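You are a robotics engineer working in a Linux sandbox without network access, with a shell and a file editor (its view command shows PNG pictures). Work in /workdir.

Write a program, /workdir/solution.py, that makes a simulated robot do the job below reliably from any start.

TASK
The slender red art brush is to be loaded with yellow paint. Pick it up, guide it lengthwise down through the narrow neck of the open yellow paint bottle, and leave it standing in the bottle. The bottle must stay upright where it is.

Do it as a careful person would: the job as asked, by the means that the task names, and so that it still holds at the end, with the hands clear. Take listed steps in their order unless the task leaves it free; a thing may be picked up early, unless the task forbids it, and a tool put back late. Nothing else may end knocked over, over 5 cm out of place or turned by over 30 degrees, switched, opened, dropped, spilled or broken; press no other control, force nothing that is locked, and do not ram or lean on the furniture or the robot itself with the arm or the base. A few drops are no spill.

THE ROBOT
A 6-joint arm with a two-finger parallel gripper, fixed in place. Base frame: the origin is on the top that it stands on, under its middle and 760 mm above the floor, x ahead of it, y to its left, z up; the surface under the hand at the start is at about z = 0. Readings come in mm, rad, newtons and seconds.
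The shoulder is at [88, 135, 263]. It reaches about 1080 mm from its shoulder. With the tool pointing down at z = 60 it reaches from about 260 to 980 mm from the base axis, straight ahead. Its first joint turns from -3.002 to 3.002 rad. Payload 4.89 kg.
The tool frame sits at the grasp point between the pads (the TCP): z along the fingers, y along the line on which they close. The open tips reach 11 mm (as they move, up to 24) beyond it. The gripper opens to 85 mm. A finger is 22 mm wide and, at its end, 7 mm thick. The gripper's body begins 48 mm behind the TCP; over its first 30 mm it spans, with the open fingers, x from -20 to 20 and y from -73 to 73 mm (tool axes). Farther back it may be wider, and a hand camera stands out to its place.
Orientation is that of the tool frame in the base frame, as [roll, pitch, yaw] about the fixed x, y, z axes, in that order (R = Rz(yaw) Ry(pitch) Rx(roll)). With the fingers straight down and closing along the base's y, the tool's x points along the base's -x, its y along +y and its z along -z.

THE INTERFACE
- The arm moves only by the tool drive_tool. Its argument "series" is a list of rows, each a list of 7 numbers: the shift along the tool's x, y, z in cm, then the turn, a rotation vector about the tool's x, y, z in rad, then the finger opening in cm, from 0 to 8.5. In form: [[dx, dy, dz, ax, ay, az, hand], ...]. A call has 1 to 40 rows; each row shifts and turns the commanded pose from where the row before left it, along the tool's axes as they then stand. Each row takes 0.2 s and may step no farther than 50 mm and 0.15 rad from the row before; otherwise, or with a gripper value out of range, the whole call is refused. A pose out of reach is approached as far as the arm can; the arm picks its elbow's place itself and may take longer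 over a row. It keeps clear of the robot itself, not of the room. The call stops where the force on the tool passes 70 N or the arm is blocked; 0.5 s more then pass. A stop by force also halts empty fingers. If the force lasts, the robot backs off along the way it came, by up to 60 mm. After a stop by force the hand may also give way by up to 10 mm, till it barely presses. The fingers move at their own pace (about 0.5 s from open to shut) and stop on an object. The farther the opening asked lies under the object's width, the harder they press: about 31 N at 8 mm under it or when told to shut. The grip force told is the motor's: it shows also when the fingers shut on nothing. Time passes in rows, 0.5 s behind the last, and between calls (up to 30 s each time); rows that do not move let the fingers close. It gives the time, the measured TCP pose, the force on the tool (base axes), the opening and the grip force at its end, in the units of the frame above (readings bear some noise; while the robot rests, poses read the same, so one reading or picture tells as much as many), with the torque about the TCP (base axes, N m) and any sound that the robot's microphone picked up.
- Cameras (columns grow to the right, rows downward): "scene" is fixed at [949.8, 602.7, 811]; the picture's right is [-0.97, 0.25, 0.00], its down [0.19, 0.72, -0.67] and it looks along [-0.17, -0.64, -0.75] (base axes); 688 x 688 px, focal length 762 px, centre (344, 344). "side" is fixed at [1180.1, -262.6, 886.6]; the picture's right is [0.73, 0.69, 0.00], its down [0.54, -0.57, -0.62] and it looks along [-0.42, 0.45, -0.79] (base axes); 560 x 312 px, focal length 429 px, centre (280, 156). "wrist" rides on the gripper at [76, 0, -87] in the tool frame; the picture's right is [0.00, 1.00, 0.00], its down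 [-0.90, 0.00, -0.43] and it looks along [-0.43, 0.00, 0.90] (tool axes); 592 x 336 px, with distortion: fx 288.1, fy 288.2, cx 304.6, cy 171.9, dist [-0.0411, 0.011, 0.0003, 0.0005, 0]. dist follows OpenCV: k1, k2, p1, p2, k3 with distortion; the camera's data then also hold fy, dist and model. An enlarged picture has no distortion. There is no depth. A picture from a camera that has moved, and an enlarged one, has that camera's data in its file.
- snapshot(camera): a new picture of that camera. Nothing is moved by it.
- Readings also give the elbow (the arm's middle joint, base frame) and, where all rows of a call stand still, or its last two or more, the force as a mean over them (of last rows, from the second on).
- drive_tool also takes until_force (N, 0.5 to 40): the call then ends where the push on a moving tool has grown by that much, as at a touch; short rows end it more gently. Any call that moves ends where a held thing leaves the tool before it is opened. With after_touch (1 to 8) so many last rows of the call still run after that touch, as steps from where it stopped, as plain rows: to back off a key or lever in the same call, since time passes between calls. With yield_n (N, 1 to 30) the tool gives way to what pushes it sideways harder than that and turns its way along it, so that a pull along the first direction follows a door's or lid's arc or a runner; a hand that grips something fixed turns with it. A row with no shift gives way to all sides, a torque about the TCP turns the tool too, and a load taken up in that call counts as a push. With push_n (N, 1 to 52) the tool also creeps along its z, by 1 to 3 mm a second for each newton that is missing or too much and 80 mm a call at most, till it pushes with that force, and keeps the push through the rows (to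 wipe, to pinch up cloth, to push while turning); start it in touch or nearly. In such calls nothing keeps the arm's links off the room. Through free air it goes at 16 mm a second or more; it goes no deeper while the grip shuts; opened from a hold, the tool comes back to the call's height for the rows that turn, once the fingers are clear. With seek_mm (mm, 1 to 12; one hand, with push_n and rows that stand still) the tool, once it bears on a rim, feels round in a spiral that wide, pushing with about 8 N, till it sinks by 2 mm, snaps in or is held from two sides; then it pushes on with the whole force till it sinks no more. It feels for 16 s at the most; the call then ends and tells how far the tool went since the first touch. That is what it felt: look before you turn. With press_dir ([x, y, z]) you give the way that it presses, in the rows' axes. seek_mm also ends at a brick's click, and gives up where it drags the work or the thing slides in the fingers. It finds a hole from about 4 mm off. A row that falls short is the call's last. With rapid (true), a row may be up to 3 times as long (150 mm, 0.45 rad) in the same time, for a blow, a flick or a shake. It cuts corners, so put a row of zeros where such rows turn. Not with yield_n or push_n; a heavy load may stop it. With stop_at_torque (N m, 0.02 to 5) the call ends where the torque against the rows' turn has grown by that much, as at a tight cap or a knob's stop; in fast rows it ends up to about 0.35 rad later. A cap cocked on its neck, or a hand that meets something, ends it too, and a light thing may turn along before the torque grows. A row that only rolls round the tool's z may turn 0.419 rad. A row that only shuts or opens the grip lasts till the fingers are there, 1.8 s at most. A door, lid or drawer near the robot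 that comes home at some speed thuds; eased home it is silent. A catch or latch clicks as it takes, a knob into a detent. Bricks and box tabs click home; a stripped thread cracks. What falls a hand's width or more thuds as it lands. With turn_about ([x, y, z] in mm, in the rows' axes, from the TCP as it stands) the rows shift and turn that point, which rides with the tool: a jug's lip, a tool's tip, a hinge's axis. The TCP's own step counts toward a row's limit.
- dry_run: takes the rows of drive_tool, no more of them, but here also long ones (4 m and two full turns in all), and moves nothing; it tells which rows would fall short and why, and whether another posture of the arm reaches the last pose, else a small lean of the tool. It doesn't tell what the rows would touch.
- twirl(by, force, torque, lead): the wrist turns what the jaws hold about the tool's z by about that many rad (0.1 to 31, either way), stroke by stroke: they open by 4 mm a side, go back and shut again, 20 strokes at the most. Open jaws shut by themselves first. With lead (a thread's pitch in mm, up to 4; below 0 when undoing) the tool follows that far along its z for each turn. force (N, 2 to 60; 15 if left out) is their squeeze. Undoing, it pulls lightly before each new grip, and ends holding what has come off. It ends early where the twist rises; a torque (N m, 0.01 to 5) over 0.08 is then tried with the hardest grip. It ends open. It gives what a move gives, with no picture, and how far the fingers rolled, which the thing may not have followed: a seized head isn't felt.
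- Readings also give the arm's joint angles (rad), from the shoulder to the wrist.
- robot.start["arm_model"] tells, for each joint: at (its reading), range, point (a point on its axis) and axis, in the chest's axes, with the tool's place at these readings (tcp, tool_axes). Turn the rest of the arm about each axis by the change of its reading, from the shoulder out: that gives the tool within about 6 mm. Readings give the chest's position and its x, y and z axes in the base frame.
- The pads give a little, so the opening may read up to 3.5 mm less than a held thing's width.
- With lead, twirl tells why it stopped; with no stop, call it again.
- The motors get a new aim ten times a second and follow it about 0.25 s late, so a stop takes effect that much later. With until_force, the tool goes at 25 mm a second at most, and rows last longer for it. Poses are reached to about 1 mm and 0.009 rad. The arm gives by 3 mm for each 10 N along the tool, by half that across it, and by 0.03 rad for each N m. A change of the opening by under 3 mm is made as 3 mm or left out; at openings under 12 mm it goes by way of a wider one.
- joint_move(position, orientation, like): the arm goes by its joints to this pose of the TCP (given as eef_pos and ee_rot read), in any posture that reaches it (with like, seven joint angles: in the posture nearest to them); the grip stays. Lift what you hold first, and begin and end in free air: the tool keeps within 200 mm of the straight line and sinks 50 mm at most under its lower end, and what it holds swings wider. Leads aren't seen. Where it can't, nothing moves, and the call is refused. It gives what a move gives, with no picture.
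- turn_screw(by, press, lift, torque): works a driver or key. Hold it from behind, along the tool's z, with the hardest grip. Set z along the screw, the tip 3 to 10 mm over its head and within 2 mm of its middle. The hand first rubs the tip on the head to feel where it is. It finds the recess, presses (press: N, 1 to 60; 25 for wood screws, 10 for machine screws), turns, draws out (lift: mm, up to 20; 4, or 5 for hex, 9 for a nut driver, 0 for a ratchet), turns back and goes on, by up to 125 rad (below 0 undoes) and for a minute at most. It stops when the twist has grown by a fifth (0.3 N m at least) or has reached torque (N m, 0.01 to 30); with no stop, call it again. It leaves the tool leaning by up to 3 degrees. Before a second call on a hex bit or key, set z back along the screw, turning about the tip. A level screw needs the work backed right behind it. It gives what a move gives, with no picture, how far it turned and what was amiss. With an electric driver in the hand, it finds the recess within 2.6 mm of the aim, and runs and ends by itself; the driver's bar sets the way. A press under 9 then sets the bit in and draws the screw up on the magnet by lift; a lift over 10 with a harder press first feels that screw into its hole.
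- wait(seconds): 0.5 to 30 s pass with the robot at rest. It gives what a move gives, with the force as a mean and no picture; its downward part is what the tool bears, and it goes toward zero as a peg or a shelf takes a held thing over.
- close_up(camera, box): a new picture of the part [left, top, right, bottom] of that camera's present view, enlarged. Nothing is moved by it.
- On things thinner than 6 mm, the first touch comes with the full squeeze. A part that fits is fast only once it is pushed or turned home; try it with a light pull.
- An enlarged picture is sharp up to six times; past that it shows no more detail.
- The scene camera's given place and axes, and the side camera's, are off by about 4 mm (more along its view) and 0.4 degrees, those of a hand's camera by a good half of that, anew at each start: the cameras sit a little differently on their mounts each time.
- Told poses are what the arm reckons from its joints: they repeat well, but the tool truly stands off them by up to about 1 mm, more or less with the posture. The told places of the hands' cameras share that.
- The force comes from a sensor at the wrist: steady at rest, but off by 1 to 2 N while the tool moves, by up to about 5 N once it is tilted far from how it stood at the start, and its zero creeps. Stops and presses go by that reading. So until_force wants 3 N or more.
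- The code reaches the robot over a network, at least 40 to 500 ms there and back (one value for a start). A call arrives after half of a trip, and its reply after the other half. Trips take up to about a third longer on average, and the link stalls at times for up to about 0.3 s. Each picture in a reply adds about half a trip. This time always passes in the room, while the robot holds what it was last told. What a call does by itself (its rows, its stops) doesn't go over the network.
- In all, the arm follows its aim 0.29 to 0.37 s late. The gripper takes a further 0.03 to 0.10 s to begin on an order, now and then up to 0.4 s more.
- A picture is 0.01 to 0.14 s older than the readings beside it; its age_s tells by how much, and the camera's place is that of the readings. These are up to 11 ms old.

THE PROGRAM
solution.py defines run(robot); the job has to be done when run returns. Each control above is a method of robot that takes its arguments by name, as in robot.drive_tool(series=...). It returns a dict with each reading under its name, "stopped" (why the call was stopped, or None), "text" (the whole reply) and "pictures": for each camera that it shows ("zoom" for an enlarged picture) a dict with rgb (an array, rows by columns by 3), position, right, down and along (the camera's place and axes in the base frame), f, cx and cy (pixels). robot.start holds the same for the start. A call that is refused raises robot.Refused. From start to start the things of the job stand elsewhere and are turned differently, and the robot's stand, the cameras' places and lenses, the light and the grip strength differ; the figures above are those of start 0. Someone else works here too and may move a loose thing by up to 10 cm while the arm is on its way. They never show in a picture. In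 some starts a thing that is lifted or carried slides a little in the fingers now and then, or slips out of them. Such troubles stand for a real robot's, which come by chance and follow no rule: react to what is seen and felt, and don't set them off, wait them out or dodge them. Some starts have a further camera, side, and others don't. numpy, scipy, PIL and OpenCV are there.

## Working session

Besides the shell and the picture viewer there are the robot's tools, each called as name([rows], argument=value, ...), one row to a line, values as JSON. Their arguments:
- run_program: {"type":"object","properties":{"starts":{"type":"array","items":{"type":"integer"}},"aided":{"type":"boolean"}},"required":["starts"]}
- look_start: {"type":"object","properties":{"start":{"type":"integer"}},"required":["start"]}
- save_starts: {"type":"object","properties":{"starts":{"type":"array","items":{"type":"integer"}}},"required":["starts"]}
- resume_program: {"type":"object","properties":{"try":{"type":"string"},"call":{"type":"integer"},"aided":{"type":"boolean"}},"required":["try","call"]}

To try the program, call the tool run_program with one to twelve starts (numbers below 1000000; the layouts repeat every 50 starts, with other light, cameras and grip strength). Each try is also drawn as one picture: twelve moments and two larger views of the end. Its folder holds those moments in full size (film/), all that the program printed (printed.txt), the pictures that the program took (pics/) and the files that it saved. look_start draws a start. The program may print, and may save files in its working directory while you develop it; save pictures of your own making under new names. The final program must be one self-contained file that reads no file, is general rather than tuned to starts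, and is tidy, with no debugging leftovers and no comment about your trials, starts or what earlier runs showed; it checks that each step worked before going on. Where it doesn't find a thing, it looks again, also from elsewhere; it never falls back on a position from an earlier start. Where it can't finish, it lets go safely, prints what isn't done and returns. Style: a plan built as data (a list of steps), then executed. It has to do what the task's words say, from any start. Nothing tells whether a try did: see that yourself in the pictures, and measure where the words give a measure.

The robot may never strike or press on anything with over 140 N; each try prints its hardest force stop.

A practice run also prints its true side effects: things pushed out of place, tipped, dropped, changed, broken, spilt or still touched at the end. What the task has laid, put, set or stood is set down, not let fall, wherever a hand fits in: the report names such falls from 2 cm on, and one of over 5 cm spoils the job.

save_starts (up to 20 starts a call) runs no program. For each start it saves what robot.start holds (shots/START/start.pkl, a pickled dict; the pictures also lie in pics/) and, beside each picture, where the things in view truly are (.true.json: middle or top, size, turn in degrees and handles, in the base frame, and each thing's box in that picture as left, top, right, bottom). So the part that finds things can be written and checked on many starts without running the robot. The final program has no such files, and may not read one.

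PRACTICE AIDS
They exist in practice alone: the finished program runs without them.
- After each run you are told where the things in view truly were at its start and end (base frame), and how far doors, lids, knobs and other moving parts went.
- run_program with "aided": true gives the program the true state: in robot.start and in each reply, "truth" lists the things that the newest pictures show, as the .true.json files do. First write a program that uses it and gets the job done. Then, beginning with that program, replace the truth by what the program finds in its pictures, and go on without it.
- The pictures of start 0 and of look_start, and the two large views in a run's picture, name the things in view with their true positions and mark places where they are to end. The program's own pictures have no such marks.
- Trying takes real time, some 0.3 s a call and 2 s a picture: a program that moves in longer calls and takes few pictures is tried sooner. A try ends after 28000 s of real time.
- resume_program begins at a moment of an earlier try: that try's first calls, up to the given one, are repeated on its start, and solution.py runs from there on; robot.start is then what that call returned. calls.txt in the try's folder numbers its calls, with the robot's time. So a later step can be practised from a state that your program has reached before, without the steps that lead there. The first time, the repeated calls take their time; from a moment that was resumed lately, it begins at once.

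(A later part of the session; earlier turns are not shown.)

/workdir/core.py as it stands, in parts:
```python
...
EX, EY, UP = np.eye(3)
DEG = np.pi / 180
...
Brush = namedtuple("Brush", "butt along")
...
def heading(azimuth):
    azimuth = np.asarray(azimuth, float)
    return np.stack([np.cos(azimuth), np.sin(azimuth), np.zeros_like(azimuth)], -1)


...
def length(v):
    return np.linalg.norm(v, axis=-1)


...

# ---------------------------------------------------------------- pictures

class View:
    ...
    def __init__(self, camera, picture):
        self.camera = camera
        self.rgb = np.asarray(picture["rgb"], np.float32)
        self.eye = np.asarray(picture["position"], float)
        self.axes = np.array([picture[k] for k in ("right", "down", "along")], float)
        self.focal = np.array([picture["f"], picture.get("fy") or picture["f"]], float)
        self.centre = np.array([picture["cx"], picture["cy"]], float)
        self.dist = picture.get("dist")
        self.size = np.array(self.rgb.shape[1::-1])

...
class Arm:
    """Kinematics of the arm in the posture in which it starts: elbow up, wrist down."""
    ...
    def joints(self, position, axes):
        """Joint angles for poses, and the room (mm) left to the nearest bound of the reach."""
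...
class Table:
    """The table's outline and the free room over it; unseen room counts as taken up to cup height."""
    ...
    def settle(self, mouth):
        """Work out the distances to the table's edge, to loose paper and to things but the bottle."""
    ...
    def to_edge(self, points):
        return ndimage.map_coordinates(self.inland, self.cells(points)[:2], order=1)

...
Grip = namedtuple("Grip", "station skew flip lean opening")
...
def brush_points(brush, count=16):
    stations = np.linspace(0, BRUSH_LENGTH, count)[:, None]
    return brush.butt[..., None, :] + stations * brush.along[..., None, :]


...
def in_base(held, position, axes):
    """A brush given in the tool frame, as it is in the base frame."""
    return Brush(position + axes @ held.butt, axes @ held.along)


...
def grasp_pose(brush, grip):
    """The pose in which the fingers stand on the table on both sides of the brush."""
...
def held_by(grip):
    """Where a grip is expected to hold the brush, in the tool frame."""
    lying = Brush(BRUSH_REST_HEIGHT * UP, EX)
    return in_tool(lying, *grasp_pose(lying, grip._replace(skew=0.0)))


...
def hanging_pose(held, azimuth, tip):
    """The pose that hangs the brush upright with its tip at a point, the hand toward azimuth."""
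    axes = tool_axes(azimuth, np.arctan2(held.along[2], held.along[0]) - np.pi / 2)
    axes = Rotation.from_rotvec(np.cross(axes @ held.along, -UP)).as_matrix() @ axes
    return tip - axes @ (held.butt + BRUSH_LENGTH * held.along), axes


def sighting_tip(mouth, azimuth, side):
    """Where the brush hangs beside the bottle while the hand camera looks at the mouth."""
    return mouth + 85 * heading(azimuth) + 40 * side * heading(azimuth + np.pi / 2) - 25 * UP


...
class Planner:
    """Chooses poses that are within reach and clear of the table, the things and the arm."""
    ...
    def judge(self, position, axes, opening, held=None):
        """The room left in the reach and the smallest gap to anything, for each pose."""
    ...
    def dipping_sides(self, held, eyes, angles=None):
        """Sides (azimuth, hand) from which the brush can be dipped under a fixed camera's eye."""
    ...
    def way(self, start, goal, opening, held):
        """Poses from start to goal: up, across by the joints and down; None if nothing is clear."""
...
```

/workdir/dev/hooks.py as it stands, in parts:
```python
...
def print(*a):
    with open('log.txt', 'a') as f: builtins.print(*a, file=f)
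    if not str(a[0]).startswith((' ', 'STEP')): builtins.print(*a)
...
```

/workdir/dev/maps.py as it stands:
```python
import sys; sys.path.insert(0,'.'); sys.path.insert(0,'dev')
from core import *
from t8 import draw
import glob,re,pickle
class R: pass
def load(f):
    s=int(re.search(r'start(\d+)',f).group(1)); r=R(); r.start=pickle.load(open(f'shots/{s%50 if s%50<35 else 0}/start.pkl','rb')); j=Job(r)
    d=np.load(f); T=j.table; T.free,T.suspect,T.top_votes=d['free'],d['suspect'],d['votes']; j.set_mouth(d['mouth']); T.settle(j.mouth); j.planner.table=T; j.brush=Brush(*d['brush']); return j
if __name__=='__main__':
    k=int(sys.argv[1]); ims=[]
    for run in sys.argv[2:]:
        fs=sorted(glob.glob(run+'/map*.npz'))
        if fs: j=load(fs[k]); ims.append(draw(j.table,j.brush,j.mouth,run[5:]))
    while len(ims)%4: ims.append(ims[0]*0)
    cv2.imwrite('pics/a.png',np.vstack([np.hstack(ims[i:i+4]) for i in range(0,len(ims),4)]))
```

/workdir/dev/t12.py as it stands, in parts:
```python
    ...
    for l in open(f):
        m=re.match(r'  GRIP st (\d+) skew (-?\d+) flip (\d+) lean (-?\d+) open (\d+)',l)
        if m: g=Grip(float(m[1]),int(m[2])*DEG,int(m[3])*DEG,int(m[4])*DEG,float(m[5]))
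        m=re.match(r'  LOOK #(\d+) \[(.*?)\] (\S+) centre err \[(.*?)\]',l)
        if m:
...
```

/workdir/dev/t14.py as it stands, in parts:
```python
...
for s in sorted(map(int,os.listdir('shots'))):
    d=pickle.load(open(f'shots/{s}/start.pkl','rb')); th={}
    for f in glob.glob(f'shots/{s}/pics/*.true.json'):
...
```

run_program(starts=[28,18,30,13,14,16,17,19,21,31,33,34], aided=true)

```text
start 28: the program ran to its end; ended at 224 s after 138 calls; force stops 0; side effects: none; picture: runs/019_start28/film.png
truly, at the start (base frame, mm): art brush middle [917.0, 18.0, 5.0], turned -23.0 degrees; yellow paint bottle middle [733.0, 92.0, 77.0], turned 72.0 degrees; torch gas wheel middle [200.0, 266.0, 162.0], turned to 0.0 degrees (shut 0.0, open 120.0); blank canvas middle [423.0, 528.0, 9.0], turned -1.0 degrees; gas torch middle [200.0, 292.0, 78.0], turned 0.0 degrees
truly, at the end (base frame, mm): art brush middle [728.0, 89.0, 116.0], turned 41.0 degrees; yellow paint bottle middle [733.0, 92.0, 77.0], turned 71.0 degrees; yellow paint bottle cap middle [580.0, 130.0, 9.0], turned 0.0 degrees; pencil middle [609.0, 0.0, 4.0], turned 0.0 degrees; white paint cup middle [865.0, 233.0, 40.0], turned 0.0 degrees; layered paint cup middle [672.0, 386.0, 40.0], turned 0.0 degrees; paint-stained planner sheet middle [694.0, 417.0, 0.0], its own corners [[531.0, 212.0, 0.0], [840.0, 199.0, 0.0], [857.0, 623.0, 0.0], [549.0, 636.0, 0.0]], 100% lying open
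truly, parts that move: torch gas wheel turns from 0 (shut) to 120 (open) degrees: 0 at the start, 0 to 0 on the way, 0 at the end
STAGE cup [874.  236.8   0. ]
aim at the mouth: staged
The brush stands in the yellow paint bottle.

start 18: the program ran to its end; ended at 201 s after 137 calls; force stops 0; side effects: none; picture: runs/019_start18/film.png
truly, at the start (base frame, mm): art brush middle [1057.0, 35.0, 5.0], turned 78.0 degrees; yellow paint bottle middle [720.0, 77.0, 77.0], turned 73.0 degrees
truly, at the end (base frame, mm): art brush middle [716.0, 73.0, 116.0], turned 34.0 degrees; yellow paint bottle middle [720.0, 77.0, 77.0], turned 73.0 degrees; yellow paint bottle cap middle [580.0, 130.0, 9.0], turned 0.0 degrees; pencil middle [578.0, 0.0, 4.0], turned 0.0 degrees; white paint cup middle [865.0, 233.0, 40.0], turned 0.0 degrees; layered paint cup middle [671.0, 386.0, 40.0], turned 0.0 degrees; paint-stained planner sheet middle [694.0, 417.0, 0.0], its own corners [[531.0, 212.0, 0.0], [840.0, 199.0, 0.0], [857.0, 623.0, 0.0], [549.0, 636.0, 0.0]], 100% lying open
truly, parts that move: dial turns from 0 (shut) to 355 (open) degrees: 0 at the start, 0 to 0 on the way, 0 at the end; kitchen scale tare button slides from 0 (shut) to 2 (open) mm: -0 at the start, -0 to -0 on the way, -0 at the end; torch gas wheel turns from 0 (shut) to 120 (open) degrees: 0 at the start, 0 to 0 on the way, 0 at the end; torch igniter button slides from 0 (shut) to 6 (open) mm: -0 at the start, -0 to -0 on the way, -0 at the end
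STAGE across [680.7 379.7   0. ]
aim at the mouth: staged
The brush stands in the yellow paint bottle.

start 30: the program ran to its end; ended at 138 s after 95 calls; force stops 0; side effects: none; picture: runs/019_start30/film.png
truly, at the start (base frame, mm): art brush middle [922.0, 100.0, 5.0], turned -151.0 degrees; yellow paint bottle middle [771.0, -8.0, 77.0], turned 18.0 degrees; torch gas wheel middle [200.0, 266.0, 162.0], turned to 0.0 degrees (shut 0.0, open 120.0); torch igniter button middle [200.0, 239.0, 135.0], slid to -0.0 (shut 0.0, open 6.0); yellow paint bottle cap middle [580.0, 130.0, 9.0], turned 0.0 degrees
truly, at the end (base frame, mm): art brush middle [774.0, -11.0, 116.0], turned 108.0 degrees; yellow paint bottle middle [771.0, -8.0, 77.0], turned 18.0 degrees; white paint cup middle [865.0, 233.0, 40.0], turned 0.0 degrees; yellow paint bottle cap middle [580.0, 130.0, 9.0], turned 0.0 degrees; pencil middle [563.0, 0.0, 4.0], turned 0.0 degrees; orange-tipped stir stick middle [948.0, 377.0, 54.0], turned -125.0 degrees; layered paint cup middle [672.0, 386.0, 40.0], turned 0.0 degrees; orange paint cup middle [955.0, 387.0, 40.0], turned 0.0 degrees
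truly, parts that move: torch gas wheel turns from 0 (shut) to 120 (open) degrees: 0 at the start, 0 to 0 on the way, 0 at the end; torch igniter button slides from 0 (shut) to 6 (open) mm: -0 at the start, -0 to -0 on the way, -0 at the end
STAGE in None
aim at the mouth: staged
The brush stands in the yellow paint bottle.

start 13: the program ran to its end; ended at 251 s after 162 calls; force stops 0; side effects: none; picture: runs/019_start13/film.png
truly, at the start (base frame, mm): art brush middle [885.0, -36.0, 5.0], turned 3.0 degrees; yellow paint bottle middle [845.0, 17.0, 77.0], turned 95.0 degrees
truly, at the end (base frame, mm): art brush middle [850.0, 20.0, 116.0], turned -142.0 degrees; yellow paint bottle middle [845.0, 17.0, 77.0], turned 95.0 degrees; pencil middle [594.0, 0.0, 4.0], turned -1.0 degrees; yellow paint bottle cap middle [580.0, 130.0, 9.0], turned 0.0 degrees; white paint cup middle [865.0, 233.0, 40.0], turned 0.0 degrees
pick up the brush: the brush has been moved
STAGE cup [860.5 234.1   0. ]
aim at the mouth: staged
The brush stands in the yellow paint bottle.

start 14: the program ran to its end; ended at 210 s after 145 calls; force stops 0; side effects: none; picture: runs/019_start14/film.png
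truly, at the start (base frame, mm): art brush middle [916.0, -25.0, 5.0], turned -150.0 degrees; yellow paint bottle middle [911.0, 117.0, 77.0], turned -110.0 degrees; layered paint cup middle [622.0, 386.0, 40.0], turned 0.0 degrees; yellow paint bottle cap middle [530.0, 130.0, 9.0], turned 0.0 degrees
truly, at the end (base frame, mm): art brush middle [910.0, 111.0, 116.0], turned 106.0 degrees; yellow paint bottle middle [911.0, 117.0, 77.0], turned -110.0 degrees; white paint cup middle [815.0, 233.0, 40.0], turned 0.0 degrees; orange-tipped stir stick middle [898.0, 377.0, 54.0], turned -125.0 degrees; orange paint cup middle [905.0, 387.0, 40.0], turned 0.0 degrees; yellow paint bottle cap middle [530.0, 130.0, 9.0], turned 0.0 degrees; nearly empty white cup middle [1125.0, 235.0, 40.0], turned 0.0 degrees; white-tipped stir stick middle [1134.0, 244.0, 54.0], turned 45.0 degrees; layered paint cup middle [622.0, 386.0, 40.0], turned 0.0 degrees
lay the brush ready: the brush has been moved
pick up the brush: the brush has slipped out of the fingers
STAGE in None
aim at the mouth: staged
The brush stands in the yellow paint bottle.

start 16: the program ran to its end; ended at 94 s after 69 calls; force stops 0; side effects: none; picture: runs/019_start16/film.png
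truly, at the start (base frame, mm): art brush middle [677.0, -94.0, 5.0], turned 7.0 degrees; yellow paint bottle middle [628.0, 114.0, 77.0], turned -109.0 degrees; torch gas wheel middle [150.0, 266.0, 162.0], turned to 0.0 degrees (shut 0.0, open 120.0)
truly, at the end (base frame, mm): art brush middle [632.0, 117.0, 116.0], turned -122.0 degrees; yellow paint bottle middle [628.0, 114.0, 77.0], turned -109.0 degrees; yellow paint bottle cap middle [530.0, 130.0, 9.0], turned 0.0 degrees; white paint cup middle [815.0, 233.0, 40.0], turned 0.0 degrees; layered paint cup middle [622.0, 386.0, 40.0], turned 0.0 degrees; pencil middle [258.0, 0.0, 4.0], turned 0.0 degrees
truly, parts that move: torch gas wheel turns from 0 (shut) to 120 (open) degrees: 0 at the start, 0 to 0 on the way, 0 at the end
STAGE in None
aim at the mouth: staged
The brush stands in the yellow paint bottle.

start 17: the program ran to its end; ended at 186 s after 141 calls; force stops 0; side effects: none; picture: runs/019_start17/film.png
truly, at the start (base frame, mm): art brush middle [816.0, -37.0, 5.0], turned -101.0 degrees; yellow paint bottle middle [806.0, 167.0, 77.0], turned -109.0 degrees; white paint cup middle [665.0, 233.0, 40.0], turned 0.0 degrees; layered paint cup middle [472.0, 386.0, 40.0], turned 0.0 degrees; yellow paint bottle cap middle [380.0, 130.0, 9.0], turned 0.0 degrees; orange-tipped stir stick middle [748.0, 377.0, 54.0], turned -125.0 degrees
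truly, at the end (base frame, mm): art brush middle [807.0, 172.0, 116.0], turned -120.0 degrees; yellow paint bottle middle [806.0, 167.0, 77.0], turned -109.0 degrees; white paint cup middle [665.0, 233.0, 40.0], turned 0.0 degrees; orange-tipped stir stick middle [748.0, 377.0, 54.0], turned -125.0 degrees; orange paint cup middle [755.0, 387.0, 40.0], turned 0.0 degrees; white-tipped stir stick middle [984.0, 244.0, 54.0], turned 45.0 degrees; nearly empty white cup middle [975.0, 235.0, 40.0], turned 0.0 degrees; pencil middle [441.0, 0.0, 4.0], turned 0.0 degrees
STAGE cup [660.7 232.4   0. ]
aim at the mouth: staged
lay the brush ready: the brush no longer lies where it was seen
The brush stands in the yellow paint bottle.

start 19: the program ran to its end; ended at 200 s after 113 calls; force stops 0; side effects: none; picture: runs/019_start19/film.png
truly, at the start (base frame, mm): art brush middle [911.0, -5.0, 5.0], turned -15.0 degrees; yellow paint bottle middle [939.0, 82.0, 77.0], turned 172.0 degrees
truly, at the end (base frame, mm): art brush middle [938.0, 87.0, 116.0], turned -90.0 degrees; yellow paint bottle middle [939.0, 82.0, 77.0], turned 172.0 degrees; white paint cup middle [815.0, 233.0, 40.0], turned 0.0 degrees; nearly empty white cup middle [1125.0, 235.0, 40.0], turned 0.0 degrees; white-tipped stir stick middle [1134.0, 244.0, 54.0], turned 45.0 degrees; orange-tipped stir stick middle [898.0, 377.0, 54.0], turned -125.0 degrees; pencil middle [542.0, 0.0, 4.0], turned 0.0 degrees; orange paint cup middle [905.0, 387.0, 40.0], turned 0.0 degrees; yellow paint bottle cap middle [530.0, 130.0, 9.0], turned 0.0 degrees
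STAGE cup [826.2 245.9   0. ]
aim at the mouth: staged
The brush stands in the yellow paint bottle.

start 21: the program ran to its end; ended at 168 s after 126 calls; force stops 0; side effects: none; picture: runs/019_start21/film.png
truly, at the start (base frame, mm): art brush middle [824.0, 39.0, 5.0], turned 110.0 degrees; yellow paint bottle middle [626.0, -63.0, 77.0], turned -16.0 degrees; layered paint cup middle [622.0, 386.0, 40.0], turned 0.0 degrees; yellow paint bottle cap middle [530.0, 130.0, 9.0], turned 0.0 degrees; torch gas wheel middle [150.0, 266.0, 162.0], turned to 0.0 degrees (shut 0.0, open 120.0); torch igniter button middle [150.0, 239.0, 135.0], slid to -0.0 (shut 0.0, open 6.0); paint-stained planner sheet middle [644.0, 417.0, 0.0], its own corners [[481.0, 212.0, 0.0], [790.0, 199.0, 0.0], [807.0, 623.0, 0.0], [499.0, 636.0, 0.0]], 100% lying open
truly, at the end (base frame, mm): art brush middle [630.0, -62.0, 116.0], turned -159.0 degrees; yellow paint bottle middle [626.0, -63.0, 77.0], turned -16.0 degrees; pencil middle [481.0, 0.0, 4.0], turned 0.0 degrees; yellow paint bottle cap middle [530.0, 130.0, 9.0], turned 0.0 degrees
truly, parts that move: torch gas wheel turns from 0 (shut) to 120 (open) degrees: 0 at the start, 0 to 0 on the way, 0 at the end; torch igniter button slides from 0 (shut) to 6 (open) mm: -0 at the start, -0 to -0 on the way, -0 at the end
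STAGE lean None
aim at the mouth: staged
pick up the brush: the brush has slipped out of the fingers
The brush stands in the yellow paint bottle.

start 31: the program ran to its end; ended at 239 s after 143 calls; force stops 0; side effects: none; picture: runs/019_start31/film.png
truly, at the start (base frame, mm): art brush middle [831.0, 2.0, 5.0], turned -71.0 degrees; yellow paint bottle middle [384.0, 90.0, 77.0], turned 116.0 degrees; pencil middle [396.0, 0.0, 4.0], turned 0.0 degrees
truly, at the end (base frame, mm): art brush middle [388.0, 91.0, 116.0], turned -162.0 degrees; yellow paint bottle middle [384.0, 90.0, 77.0], turned 116.0 degrees; yellow paint bottle cap middle [530.0, 130.0, 9.0], turned 0.0 degrees; pencil middle [396.0, 0.0, 4.0], turned 0.0 degrees; torch gas wheel middle [150.0, 266.0, 162.0], turned to 0.0 degrees (shut 0.0, open 120.0); torch igniter button middle [150.0, 239.0, 135.0], slid to -0.0 (shut 0.0, open 6.0); layered paint cup middle [622.0, 386.0, 40.0], turned 0.0 degrees; gas torch middle [150.0, 292.0, 78.0], turned 0.0 degrees; butane can stem middle [50.0, 210.0, 176.0], slid to -0.0 (shut 0.0, open 3.0); white paint cup middle [815.0, 233.0, 40.0], turned 0.0 degrees; paint-stained planner sheet middle [644.0, 417.0, 0.0], its own corners [[481.0, 212.0, 0.0], [790.0, 199.0, 0.0], [807.0, 623.0, 0.0], [499.0, 636.0, 0.0]], 100% lying open
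truly, parts that move: torch gas wheel turns from 0 (shut) to 120 (open) degrees: 0 at the start, 0 to 0 on the way, 0 at the end; torch igniter button slides from 0 (shut) to 6 (open) mm: -0 at the start, -0 to -0 on the way, -0 at the end; butane can stem slides from 0 (shut) to 3 (open) mm: -0 at the start, -0 to -0 on the way, -0 at the end
bring it to the bottle: the brush has slipped out of the fingers
STAGE cup [818.3 239.7   0. ]
aim at the mouth: the brush has slipped out of the fingers
The brush stands in the yellow paint bottle.

start 33: the program ran to its end; ended at 392 s after 271 calls; force stops 0; side effects: none; picture: runs/019_start33/film.png
truly, at the start (base frame, mm): art brush middle [724.0, 2.0, 5.0], turned 104.0 degrees; yellow paint bottle middle [836.0, 115.0, 77.0], turned 141.0 degrees
truly, at the end (base frame, mm): art brush middle [838.0, 110.0, 116.0], turned 112.0 degrees; yellow paint bottle middle [836.0, 115.0, 77.0], turned 141.0 degrees; white paint cup middle [865.0, 233.0, 40.0], turned 0.0 degrees; yellow paint bottle cap middle [580.0, 130.0, 9.0], turned 0.0 degrees; layered paint cup middle [675.0, 381.0, 40.0], turned -4.0 degrees; orange-tipped stir stick middle [948.0, 377.0, 54.0], turned -125.0 degrees; paint-stained planner sheet middle [695.0, 416.0, 0.0], its own corners [[532.0, 209.0, 0.0], [841.0, 197.0, 0.0], [858.0, 622.0, 0.0], [549.0, 634.0, 0.0]], 100% lying open; orange paint cup middle [955.0, 387.0, 40.0], turned 0.0 degrees; pencil middle [439.0, 0.0, 4.0], turned 0.0 degrees
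truly, parts that move: torch gas wheel turns from 0 (shut) to 120 (open) degrees: 0 at the start, 0 to 0 on the way, 0 at the end; torch igniter button slides from 0 (shut) to 6 (open) mm: -0 at the start, -0 to -0 on the way, -0 at the end
pick up the brush: the brush no longer lies where it was seen
pick up the brush: the brush has slipped out of the fingers
STAGE cup [682.6 362.1   0. ]
aim at the mouth: staged
lay the brush ready: the brush no longer lies where it was seen
lay the brush ready: the brush no longer lies where it was seen
pick up the brush: the brush has slipped out of the fingers
pick up the brush: the brush has slipped out of the fingers
The brush stands in the yellow paint bottle.

start 34: the program ran to its end; ended at 2341 s after 1499 calls; force stops 0; side effects: art brush on the floor; art brush was dropped, not set down; picture: runs/019_start34/film.png
truly, at the start (base frame, mm): art brush middle [862.0, 21.0, 5.0], turned -50.0 degrees; yellow paint bottle middle [694.0, 212.0, 77.0], turned 152.0 degrees
truly, at the end (base frame, mm): art brush middle [917.0, -403.0, -757.0], turned 86.0 degrees; yellow paint bottle middle [694.0, 212.0, 77.0], turned 152.0 degrees
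truly, parts that move: dial turns from 0 (shut) to 355 (open) degrees: 0 at the start, 0 to 0 on the way, 0 at the end; kitchen scale tare button slides from 0 (shut) to 2 (open) mm: -0 at the start, -0 to -0 on the way, -0 at the end; torch gas wheel turns from 0 (shut) to 120 (open) degrees: 0 at the start, 0 to 0 on the way, 0 at the end
bring it to the bottle: the brush has slipped out of the fingers
find the brush: no camera sees the red brush
find the brush: no camera sees the red brush
find the brush: no camera sees the red brush
find the brush: no camera sees the red brush
find the brush: no camera sees the red brush
find the brush: no camera sees the red brush
find the brush: no camera sees the red brush
find the brush: no camera sees the red brush
find the brush: no camera sees the red brush
find the brush: no camera sees the red brush
find the brush: no camera sees the red brush
find the brush: no camera sees the red brush
find the brush: no camera sees the red brush
find the brush: no camera sees the red brush
find the brush: no camera sees the red brush
find the brush: no camera sees the red brush
find the brush: no camera sees the red brush
find the brush: no camera sees the red brush
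find the brush: no camera sees the red brush
Not done: the brush has not been seen standing in the bottle; stopped at: find the brush
```

```bash
cd /workdir && cut -c1-200 runs/019_start34/log.txt | sed -n 1,60p; sed -n 40,60p runs/019_start34/calls.txt; python3 dev/maps.py 0 runs/019_start34; cp pics/a.png pics/b.png; echo; grep -h -B1 "slipped out" runs/0{06,08,10,11,14,15,17,18,19}_*/log.txt | grep drive | cut -c1-110
```

```text
STEP find the bottle
STEP find the brush
  #4 drive t=7 15 [870.7, 15.2, 237.6] w 85.2 F [0.2, -0.6, 0.2]  
  #6 drive t=8 2 [842.2, 42.4, 237.5] w 85.2 F [0.5, -0.3, -0.1]  
  TRI #7 near [856.2  27.8   4.7] None  tilt 0
  FOUND [789.8 106.9   4.7] -50.1 centre err [-0.1 -0.4 -0.3] true yaw -50.0 z [0.0, 10.0]
STEP survey the table
  #8 drive t=14 8 [710.1, 278.7, 354.1] w 85.2 F [-0.8, -0.8, 0.7]  
  #10 drive t=15 2 [669.8, 278.2, 354.4] w 85.2 F [-0.3, -0.5, 0.8]  
  #13 drive t=19 7 [756.1, 169.2, 426.2] w 85.2 F [-0.5, -0.5, 0.8]  
  #15 drive t=20 2 [727.5, 141.2, 426.4] w 85.2 F [0.0, -0.2, 0.3]  
STEP lay the brush ready
STEP pick up the brush
  GRIP st 48 skew 7 flip 0 lean 30 open 24 room,gap [127.1  21.7]
  #17 drive t=24 8 [818.6, 72.0, 136.6] w 24.0 F [0.1, -1.0, 2.3]  
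  LOOK #19 [790.6 108.8   4.7] -50.5 centre err [ 0.1  1.  -0.3] true yaw -50.0 z [0.0, 10.0]
  #20 drive t=26 5 [819.3, 73.0, 71.1] w 24.0 F [0.2, -1.0, 2.1]  
  LOOK #21 [790.7 108.9   4.7] -50.5 centre err [ 0.2  1.1 -0.3] true yaw -50.0 z [0.0, 10.0]
  #22 drive t=29 9 [819.9, 73.7, 30.5] w 24.0 F [0.1, -0.4, 1.8]  
  LOOK #23 [790.9 109.1   4.7] -50.5 centre err [ 0.3  1.2 -0.3] true yaw -50.0 z [0.0, 10.0]
  #24 drive t=32 8 [819.4, 74.3, 26.4] w 24.0 F [0.4, -1.0, 2.4] stopped in row 8: the force on the tool changed by as much a 
  #25 drive t=32 1 [819.4, 74.3, 26.4] w 24.0 F [0.0, -0.6, 1.8]  
  #26 drive t=34 2 [819.4, 74.4, 26.5] w 5.2 F [0.5, -0.6, 2.2]  
  #27 drive t=35 4 [818.9, 73.6, 71.1] w 5.2 F [0.2, -0.9, 1.0]  
STEP bring it to the bottle
  #28 drive t=38 26 [784.6, 83.2, 216.2] w 0.0 F [1.7, -0.6, 1.2] stopped in row 11: the held thing left the tool; the command 
bring it to the bottle: the brush has slipped out of the fingers
STEP find the brush
  #29 drive t=40 6 [829.2, 52.8, 248.0] w 85.2 F [0.3, 0.6, -0.2]  
  #31 drive t=42 2 [793.9, 33.0, 247.4] w 85.2 F [0.4, -0.2, -0.1]  
  TRI #32 near [813.6  40.2  24. ] None  tilt 144
  #35 drive t=47 7 [811.0, -35.9, 381.7] w 85.2 F [-0.2, -0.1, 0.1]  
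  #37 drive t=48 2 [772.7, -25.9, 381.9] w 85.2 F [0.5, -0.4, 0.2]  
  #40 drive t=55 12 [481.5, 255.2, 231.1] w 85.2 F [-0.4, -0.1, 0.3]  
  #42 drive t=56 2 [460.8, 290.1, 231.5] w 85.2 F [-0.7, -0.7, 0.1]  
  TRI #43 near [419.5 241.8   4.7] (array([378.2, 243.6,   4.3]), array([99.7, -8. , -0.5])) centre err [-426.6  637.6  760.8] true yaw 86.0 z [-768.0, -745.0] tilt 144
  #44 drive t=61 9 [567.2, 30.2, 375.7] w 85.2 F [-0.5, 0.2, -0.8]  
  #46 drive t=62 2 [567.7, 70.5, 376.0] w 85.2 F [-0.8, -0.3, -0.1]  
  #48 drive t=67 7 [452.1, 182.3, 228.8] w 85.2 F [0.4, -0.1, -1.1]  
  #50 drive t=68 2 [480.1, 210.5, 229.0] w 85.2 F [0.0, 0.3, -0.7]  
  TRI #51 near [421.5 239.3   4.7] (array([376.9, 243.8,  -0.6]), array([99.7, -8. , -0.2])) centre err [-428.   637.8  756.1] true yaw 86.0 z [-768.0, -745.0] tilt 144
  #53 drive t=74 7 [400.2, 240.4, 237.5] w 85.2 F [0.7, -0.4, 0.0]  
  #55 drive t=75 2 [440.4, 239.7, 237.7] w 85.2 F [-0.7, -0.5, 0.2]  
  TRI #56 near [419.6 241.8   4.7] None  tilt 144
  #57 drive t=82 14 [897.9, -14.5, 349.0] w 85.2 F [2.4, 0.2, -0.1]  
  #59 drive t=84 2 [918.3, -49.5, 349.3] w 85.2 F [2.6, 0.3, 0.0]  
  #61 drive t=88 5 [868.3, -146.4, 229.8] w 85.2 F [1.0, -0.5, 0.5]  
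  #63 drive t=89 2 [867.9, -186.3, 229.6] w 85.2 F [1.1, 0.3, -0.2]  
  TRI #64 near [ 929.7 -165.5    4.7] None  tilt 144
  #66 drive t=96 14 [691.6, 267.8, 376.5] w 85.2 F [1.8, -0.2, -0.5]  
  #68 drive t=97 2 [720.5, 239.7, 376.8] w 85.2 F [1.5, 0.3, -0.5]  
  #71 drive t=105 18 [473.4, 206.3, 230.0] w 85.2 F [-0.1, 0.0, -0.4]  
  #73 drive t=106 2 [483.8, 245.5, 230.6] w 85.2 F [-0.2, -0.1, -0.5]  
  TRI #74 near [419.5 241.8   4.7] (array([376.6, 243.7,   0.7]), array([99.7, -8. , -0.6])) centre err [-428.3  637.7  757.1] true yaw 86.0 z [-768.0, -745.0] tilt 144
  #75 drive t=112 16 [717.6, -281.9, 380.6] w 85.2 F [0.3, -0.3, -0.1]  
  #77 drive t=114 2 [751.9, -261.8, 380.1] w 85.2 F [0.0, -0.3, -0.2]  
  #79 drive t=118 7 [755.4, -349.4, 230.3] w 85.2 F [1.4, 0.5, -0.5]  
  #81 drive t=120 2 [794.2, -361.0, 229.9] w 85.2 F [1.1, 0.4, -0.7]  
  TRI #82 near [ 789.7 -294.5    4.7] None  tilt 144
  #84 drive t=128 20 [467.2, 282.3, 377.3] w 85.2 F [1.0, -0.6, -0.7]  
40 54.9 s drive_tool
41 55.0 s snapshot
42 56.2 s drive_tool
43 56.2 s snapshot
44 61.2 s drive_tool
45 61.3 s snapshot
46 62.5 s drive_tool
47 62.5 s snapshot
48 67.1 s drive_tool
49 67.2 s snapshot
50 68.4 s drive_tool
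51 68.5 s snapshot
52 70.5 s snapshot
53 73.9 s drive_tool
54 74.0 s snapshot
55 75.2 s drive_tool
56 75.3 s snapshot
57 81.8 s drive_tool
58 81.9 s snapshot
59 84.0 s drive_tool
60 84.1 s snapshot

  #32 drive t=34 4 [1005.2, 167.1, 375.5] w 0.0 F [-4.7, -0.8, -4.0] stopped in row 4: the held thing left the
  #20 drive t=31 4 [1001.0, 147.4, 71.9] w 0.0 F [-0.6, -0.4, 1.0] stopped in row 4: the held thing left the t
  #33 drive t=35 26 [549.0, -85.7, 180.7] w 0.0 F [-0.5, 0.2, -1.2] stopped in row 5: the held thing left the 
  #56 drive t=85 5 [1026.8, 20.9, 70.8] w 0.0 F [-3.1, 1.2, -0.8] stopped in row 5: the held thing left the to
  #82 drive t=119 4 [980.2, 74.5, 71.2] w 0.0 F [-2.7, 1.6, -0.6] stopped in row 4: the held thing left the to
  #73 drive t=108 4 [776.7, 25.9, 70.3] w 0.0 F [-2.3, -0.1, 1.9] stopped in row 4: the held thing left the to
  #275 drive t=419 4 [1067.8, -92.9, 71.0] w 0.0 F [-1.0, 0.5, 3.8]  
  #306 drive t=475 40 [936.2, 40.7, 240.2] w 0.0 F [1.4, -2.8, 2.6] stopped in row 40: the held thing left the
  #52 drive t=88 4 [926.7, -21.9, 70.5] w 0.0 F [-1.6, 1.0, -1.0] stopped in row 4: the held thing left the to
  #54 drive t=90 17 [821.6, 43.2, 106.8] w 0.0 F [0.8, 1.7, -0.9] stopped in row 5: the held thing left the to
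  #72 drive t=152 40 [996.3, 13.8, 240.6] w 0.0 F [1.2, -2.1, 3.3] stopped in row 35: the held thing left the 
  #120 drive t=233 4 [713.3, 92.4, 70.7] w 0.0 F [0.5, 0.4, -3.0] stopped in row 4: the held thing left the to
  #61 drive t=83 9 [1006.2, 168.3, 212.5] w 0.0 F [-3.9, -1.0, -4.7] stopped in row 9: the held thing left the
  #27 drive t=47 34 [616.0, 124.9, 365.2] w 0.0 F [2.5, 1.3, -1.4] stopped in row 22: the held thing left the 
  #78 drive t=120 4 [779.5, 69.7, 70.8] w 0.0 F [0.7, -0.6, -0.1] stopped in row 4: the held thing left the to
  #70 drive t=93 4 [550.0, -52.6, 70.8] w 0.0 F [0.2, -1.0, -0.3] stopped in row 4: the held thing left the to
  #29 drive t=51 40 [716.3, 96.0, 254.8] w 0.0 F [0.0, -1.5, -0.9] stopped in row 20: the held thing left the 
  #63 drive t=105 32 [796.6, 236.3, 339.9] w 0.0 F [-1.8, 2.4, -1.3] stopped in row 32: the held thing left th
  #50 drive t=74 4 [791.1, -85.7, 70.6] w 0.0 F [0.3, 1.2, -0.4] stopped in row 4: the held thing left the too
  #189 drive t=284 4 [576.1, 73.7, 71.3] w 0.0 F [-0.1, 2.0, 0.9] stopped in row 4: the held thing left the to
  #215 drive t=319 4 [578.1, 73.4, 70.3] w 0.0 F [0.6, 1.6, 2.0] stopped in row 4: the held thing left the too
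  #28 drive t=38 26 [784.6, 83.2, 216.2] w 0.0 F [1.7, -0.6, 1.2] stopped in row 11: the held thing left the t
```

View /workdir/runs/019_start34/film.png

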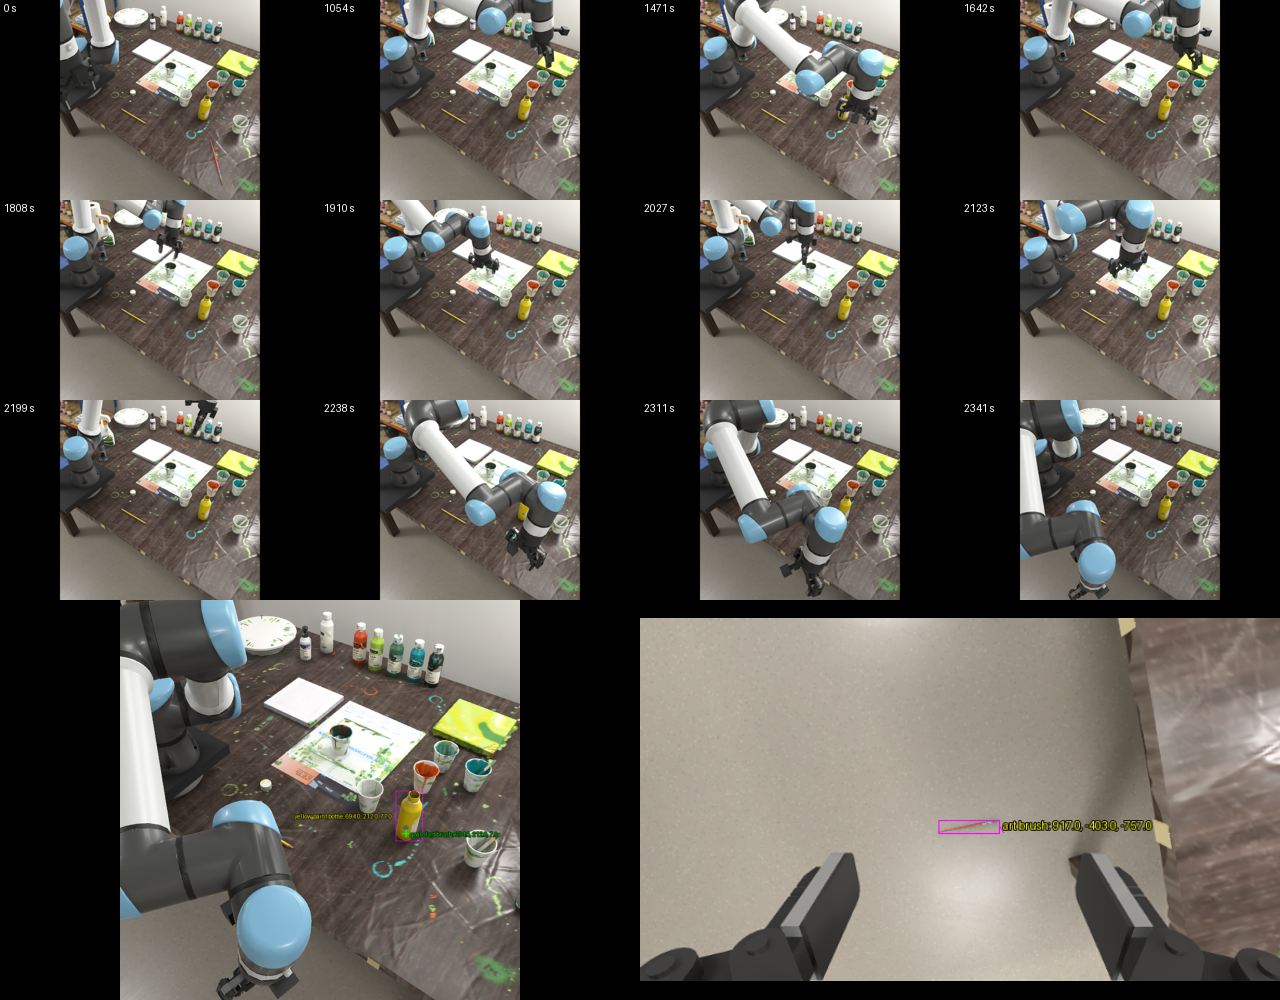

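```bash
cd /workdir && cat > dev/t15.py <<'EOF'
import sys; sys.path.insert(0,'.')
import glob,re,pickle,numpy as np
np.set_printoptions(precision=0,suppress=True,linewidth=200)
for f in sorted(glob.glob('runs/0*/log.txt')):
    L=open(f).read().split('\n')
    for i,l in enumerate(L):
        if 'slipped out' in l and not l.startswith(' '):
            prev=[x for x in L[max(0,i-3):i] if 'drive' in x]
            if not prev: continue
            p=np.array(re.search(r'\[(.*?)\]',prev[-1])[1].split(','),float)
            if p[2]<80: continue
            test=any('TEST DROP' in x for x in L[i-3:i])
            nx=[x for x in L[i:i+12] if 'TRI' in x]
            if not nx: continue
            near=np.array(re.search(r'near \[(.*?)\]',nx[0])[1].split(),float); n=int(re.search(r'#(\d+)',nx[0])[1])
            T=None
            for g in sorted(glob.glob(f[:-7]+'v*.pkl'),key=lambda g:int(re.search(r'/v(\d+)',g)[1])):
                k=int(re.search(r'/v(\d+)',g)[1])
                if n<=k<=n+3: T=pickle.load(open(g,'rb'))[2].get('art brush')
            if T: print(f[5:-8].ljust(13),l[:12],'test' if test else 'real','tcp',p,'near',near,'end',np.array(T['centre']),'moved',(np.array(T['centre'])-near)[:2], round(np.hypot(*(np.array(T['centre'])-near)[:2])))
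EOF
python3 dev/t15.py
```

```text
011_start4    lay the brus real tcp [936.  41. 240.] near [953.  39. 128.] end [968.  69.   3.] moved [15. 30.] 34
014_start72   bring it to  real tcp [822.  43. 107.] near [781.  13.  45.] end [749.   1.   5.] moved [-32. -12.] 35
017_start4    lay the brus real tcp [996.  14. 241.] near [1014.   24.  167.] end [1093.   89.    4.] moved [78. 65.] 102
018_start0    lower it thr real tcp [1006.  168.  212.] near [1028.  176.  180.] end [1030.  175.  116.] moved [ 2. -2.] 2
018_start3    bring it to  real tcp [616. 125. 365.] near [605.  78.  58.] end [631.  65.   4.] moved [ 26. -13.] 29
019_start31   bring it to  real tcp [716.  96. 255.] near [689.  53.  46.] end [715.  32.   5.] moved [ 26. -21.] 34
019_start31   aim at the m real tcp [797. 236. 340.] near [819. 239. 180.] end [961. 275.   3.] moved [142.  36.] 147
019_start34   bring it to  real tcp [785.  83. 216.] near [814.  40.  24.] end [ 917. -403. -757.] moved [ 103. -443.] 455
```

```bash
cd /workdir && for d in runs/009_*; do echo $d; ls $d | head -3 >/dev/null; grep -h -A8 "TEST DROP" $d/log.txt $d/printed.txt 2>/dev/null | grep -v "drive t\|STEP" | cut -c1-170 | head -5; done; ls runs/009_start7 | head -8
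```

```text
runs/009_start1
  TEST DROP in bring it to the bottle [641.6, 109.9, 248.7] None
bring it to the bottle: the brush has slipped out of the fingers
check that it stands: the brush is not seen standing in the bottle
runs/009_start13
  TEST DROP in bring it to the bottle [786.9, -6.0, 280.6] None
bring it to the bottle: the brush has slipped out of the fingers
check that it stands: the brush is not seen standing in the bottle
runs/009_start17
  TEST DROP in bring it to the bottle [769.1, 27.5, 339.5] None
bring it to the bottle: the brush has slipped out of the fingers
check that it stands: the brush is not seen standing in the bottle
runs/009_start19
  TEST DROP in bring it to the bottle [843.6, 55.7, 208.6] None
bring it to the bottle: the brush has slipped out of the fingers
check that it stands: the brush is not seen standing in the bottle
runs/009_start2
  TEST DROP in lower it to the bottom [847.5, -82.9, 272.7] None
lower it to the bottom: the brush has slipped out of the fingers
runs/009_start21
  TEST DROP in aim at the mouth [663.1, 44.8, 327.2] None
aim at the mouth: the brush has slipped out of the fingers
check that it stands: the brush is not seen standing in the bottle
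runs/009_start23
  TEST DROP in aim at the mouth [610.7, 104.8, 361.3] None
aim at the mouth: the brush has slipped out of the fingers
runs/009_start3
  TEST DROP in bring it to the bottle [725.4, 121.4, 152.7] None
bring it to the bottle: the brush has slipped out of the fingers
check that it stands: the brush is not seen standing in the bottle
runs/009_start32
  TEST DROP in bring it to the bottle [1007.2, 138.5, 307.1] None
bring it to the bottle: the brush has slipped out of the fingers
check that it stands: the brush is not seen standing in the bottle
runs/009_start6
  TEST DROP in aim at the mouth [640.7, 91.2, 361.5] None
aim at the mouth: the brush has slipped out of the fingers
check that it stands: the brush is not seen standing in the bottle
runs/009_start7
  TEST DROP in bring it to the bottle [875.7, 112.3, 342.2] None
bring it to the bottle: the brush has slipped out of the fingers
check that it stands: the brush is not seen standing in the bottle
runs/009_start9
  TEST DROP in lower it to the bottom [373.3, 110.0, 323.2] None
lower it to the bottom: the brush has slipped out of the fingers
calls.txt
film
film.png
log.txt
map016.npz
map041.npz
map067.npz
map102.npz
```

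```bash
cd /workdir && cat dev/maps.py | head -30; cat > dev/t16.py <<'EOF'
# replay the carry to the bottle offline and print the candidates
import sys; sys.path.insert(0,'.')
from core import *
import core
import glob,re,pickle
np.set_printoptions(precision=0,suppress=True,linewidth=220)
def load(d):
    s=int(d.split('start')[1])%50
    st=pickle.load(open(f'shots/{s}/start.pkl','rb'))
    L=open(d+'/log.txt').read()
    i=L.find('STEP bring it to the bottle')
    if i<0: return None
    L=L[:i]; g=re.findall(r'GRIP st (\d+) skew (-?\d+) flip (\d+) lean (-?\d+) open (\d+)',L)[-1]
    if int(g[0])!=48: return None
    g=Grip(float(g[0]),int(g[1])*DEG,int(g[2])*DEG,int(g[3])*DEG,float(g[4]))
    m=re.findall(r'LOOK #(\d+) \[(.*?)\] (\S+) ',L)[-1]
    b=Brush(np.array(m[1].split(),float),heading(float(m[2])*DEG))
    f=[f for f in sorted(glob.glob(d+'/map*.npz')) if int(f[-7:-4])<int(m[0])][-1]; z=np.load(f)
    if 'paper' not in z: return None
    T=Table(); T.free,T.suspect,T.top_votes,T.paper_votes=z['free'],z['suspect'],z['votes'],z['paper']; T.settle(z['mouth'])
    P=Planner(Arm(st)); P.table=T; P.mouth=z['mouth']
    p,ax=grasp_pose(b,g); start=(p+45*UP,ax); held=held_by(g)
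    eyes=[(np.array(st['pictures']['scene']['position']),1.0)]
    return P,start,held,eyes
if __name__=='__main__':
  for d in sys.argv[1:]:
    r=load(d)
    if r is None: continue
    P,start,held,eyes=r
    side=P.dipping_sides(held,eyes,P.arm.joints(*start)[0])[0]
    goal=hanging_pose(held,side[0],sighting_tip(P.mouth,*side))
    w=P.way(start,goal,5,held)
    if w is None: print(d,'none'); continue
    pts=brush_points(in_base(held,*w),3)
    R=Rotation.from_matrix(np.r_[[start[1]],w[1]]); eff=np.maximum(length(np.diff(w[0],axis=0,prepend=[start[0]]))/28,(R[:-1].inv()*R[1:]).magnitude()/0.12)
    e=P.table.to_edge(pts[:,1]); risk=eff@np.exp(-e/(20+0.5*pts[:,1,2]))
    print(d[5:].ljust(13),'rows %.0f'%eff.sum(),'corner z %.0f'%w[0][11,2],'mean mid z %.0f'%(eff@pts[:,1,2]/eff.sum()),'mean low z %.0f'%(eff@pts[:,:,2].min(1)/eff.sum()),'edge min %.0f mean %.0f'%(e.min(),eff@e/eff.sum()),'risk %.1f'%risk,'gap %.0f'%P.judge(*w,5,held)[1].min())
EOF
python3 dev/t16.py runs/01[589]_*
```

```text
import sys; sys.path.insert(0,'.'); sys.path.insert(0,'dev')
from core import *
from t8 import draw
import glob,re,pickle
class R: pass
def load(f):
    s=int(re.search(r'start(\d+)',f).group(1)); r=R(); r.start=pickle.load(open(f'shots/{s%50 if s%50<35 else 0}/start.pkl','rb')); j=Job(r)
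    d=np.load(f); T=j.table; T.free,T.suspect,T.top_votes=d['free'],d['suspect'],d['votes']; j.set_mouth(d['mouth']); T.settle(j.mouth); j.planner.table=T; j.brush=Brush(*d['brush']); return j
if __name__=='__main__':
    k=int(sys.argv[1]); ims=[]
    for run in sys.argv[2:]:
        fs=sorted(glob.glob(run+'/map*.npz'))
        if fs: j=load(fs[k]); ims.append(draw(j.table,j.brush,j.mouth,run[5:]))
    while len(ims)%4: ims.append(ims[0]*0)
    cv2.imwrite('pics/a.png',np.vstack([np.hstack(ims[i:i+4]) for i in range(0,len(ims),4)]))
015_start122  rows 25 corner z 270 mean mid z 192 mean low z 145 edge min 62 mean 80 risk 12.6 gap 20
015_start18   rows 33 corner z 340 mean mid z 277 mean low z 235 edge min 132 mean 181 risk 10.8 gap 44
015_start22   rows 17 corner z 130 mean mid z 126 mean low z 65 edge min 126 mean 134 risk 3.4 gap 38
015_start23   rows 32 corner z 340 mean mid z 268 mean low z 225 edge min 150 mean 206 risk 8.4 gap 22
015_start24   rows 24 corner z 270 mean mid z 188 mean low z 141 edge min 181 mean 209 risk 3.9 gap 24
015_start28   rows 28 corner z 200 mean mid z 199 mean low z 152 edge min 194 mean 235 risk 3.9 gap 41
015_start30   rows 22 corner z 270 mean mid z 182 mean low z 133 edge min 161 mean 182 risk 4.2 gap 27
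015_start54   rows 18 corner z 200 mean mid z 148 mean low z 94 edge min 76 mean 126 risk 5.0 gap 27
015_start7    rows 29 corner z 340 mean mid z 236 mean low z 191 edge min 93 mean 151 risk 10.2 gap 42
015_start72   rows 17 corner z 130 mean mid z 126 mean low z 65 edge min 105 mean 115 risk 4.2 gap 36
015_start8    rows 36 corner z 340 mean mid z 267 mean low z 225 edge min 55 mean 116 risk 17.6 gap 27
018_start0    rows 19 corner z 130 mean mid z 135 mean low z 76 edge min 109 mean 160 risk 3.1 gap 48
018_start1    rows 19 corner z 71 mean mid z 145 mean low z 87 edge min 111 mean 230 risk 1.6 gap 48
018_start10   rows 30 corner z 200 mean mid z 205 mean low z 159 edge min 216 mean 255 risk 3.7 gap 36
018_start11   rows 21 corner z 270 mean mid z 189 mean low z 140 edge min 82 mean 120 risk 7.6 gap 5
018_start12   rows 32 corner z 340 mean mid z 254 mean low z 210 edge min 50 mean 118 risk 15.1 gap 28
018_start2    rows 20 corner z 71 mean mid z 147 mean low z 88 edge min 103 mean 159 risk 3.9 gap 30
018_start3    rows 17 corner z 130 mean mid z 124 mean low z 63 edge min 111 mean 143 risk 3.0 gap 23
018_start5    rows 29 corner z 200 mean mid z 206 mean low z 160 edge min 175 mean 202 risk 5.7 gap 37
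018_start6    rows 23 corner z 270 mean mid z 196 mean low z 152 edge min 103 mean 138 risk 7.2 gap 30
018_start9    rows 20 corner z 200 mean mid z 156 mean low z 102 edge min 105 mean 177 risk 3.7 gap 43
019_start13   rows 20 corner z 71 mean mid z 117 mean low z 54 edge min 183 mean 206 risk 1.5 gap 42
019_start14   rows 23 corner z 71 mean mid z 145 mean low z 89 edge min 159 mean 220 risk 2.1 gap 47
019_start16   rows 35 corner z 340 mean mid z 257 mean low z 213 edge min 68 mean 159 risk 13.0 gap 48
019_start17   rows 18 corner z 130 mean mid z 130 mean low z 69 edge min 115 mean 168 risk 2.5 gap 20
019_start18   rows 34 corner z 340 mean mid z 279 mean low z 237 edge min 132 mean 169 risk 11.9 gap 45
019_start19   rows 25 corner z 130 mean mid z 168 mean low z 118 edge min 119 mean 156 risk 5.8 gap 33
019_start21   rows 17 corner z 71 mean mid z 127 mean low z 64 edge min 164 mean 180 risk 2.0 gap 39
019_start28   rows 30 corner z 270 mean mid z 227 mean low z 183 edge min 176 mean 204 risk 6.5 gap 42
019_start30   rows 22 corner z 270 mean mid z 181 mean low z 133 edge min 183 mean 209 risk 3.3 gap 28
019_start31   rows 43 corner z 270 mean mid z 209 mean low z 159 edge min 100 mean 138 risk 14.4 gap 32
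019_start33   rows 20 corner z 200 mean mid z 148 mean low z 93 edge min 118 mean 181 risk 3.2 gap 18
019_start34   rows 25 corner z 200 mean mid z 185 mean low z 139 edge min 131 mean 172 risk 5.7 gap 42
```

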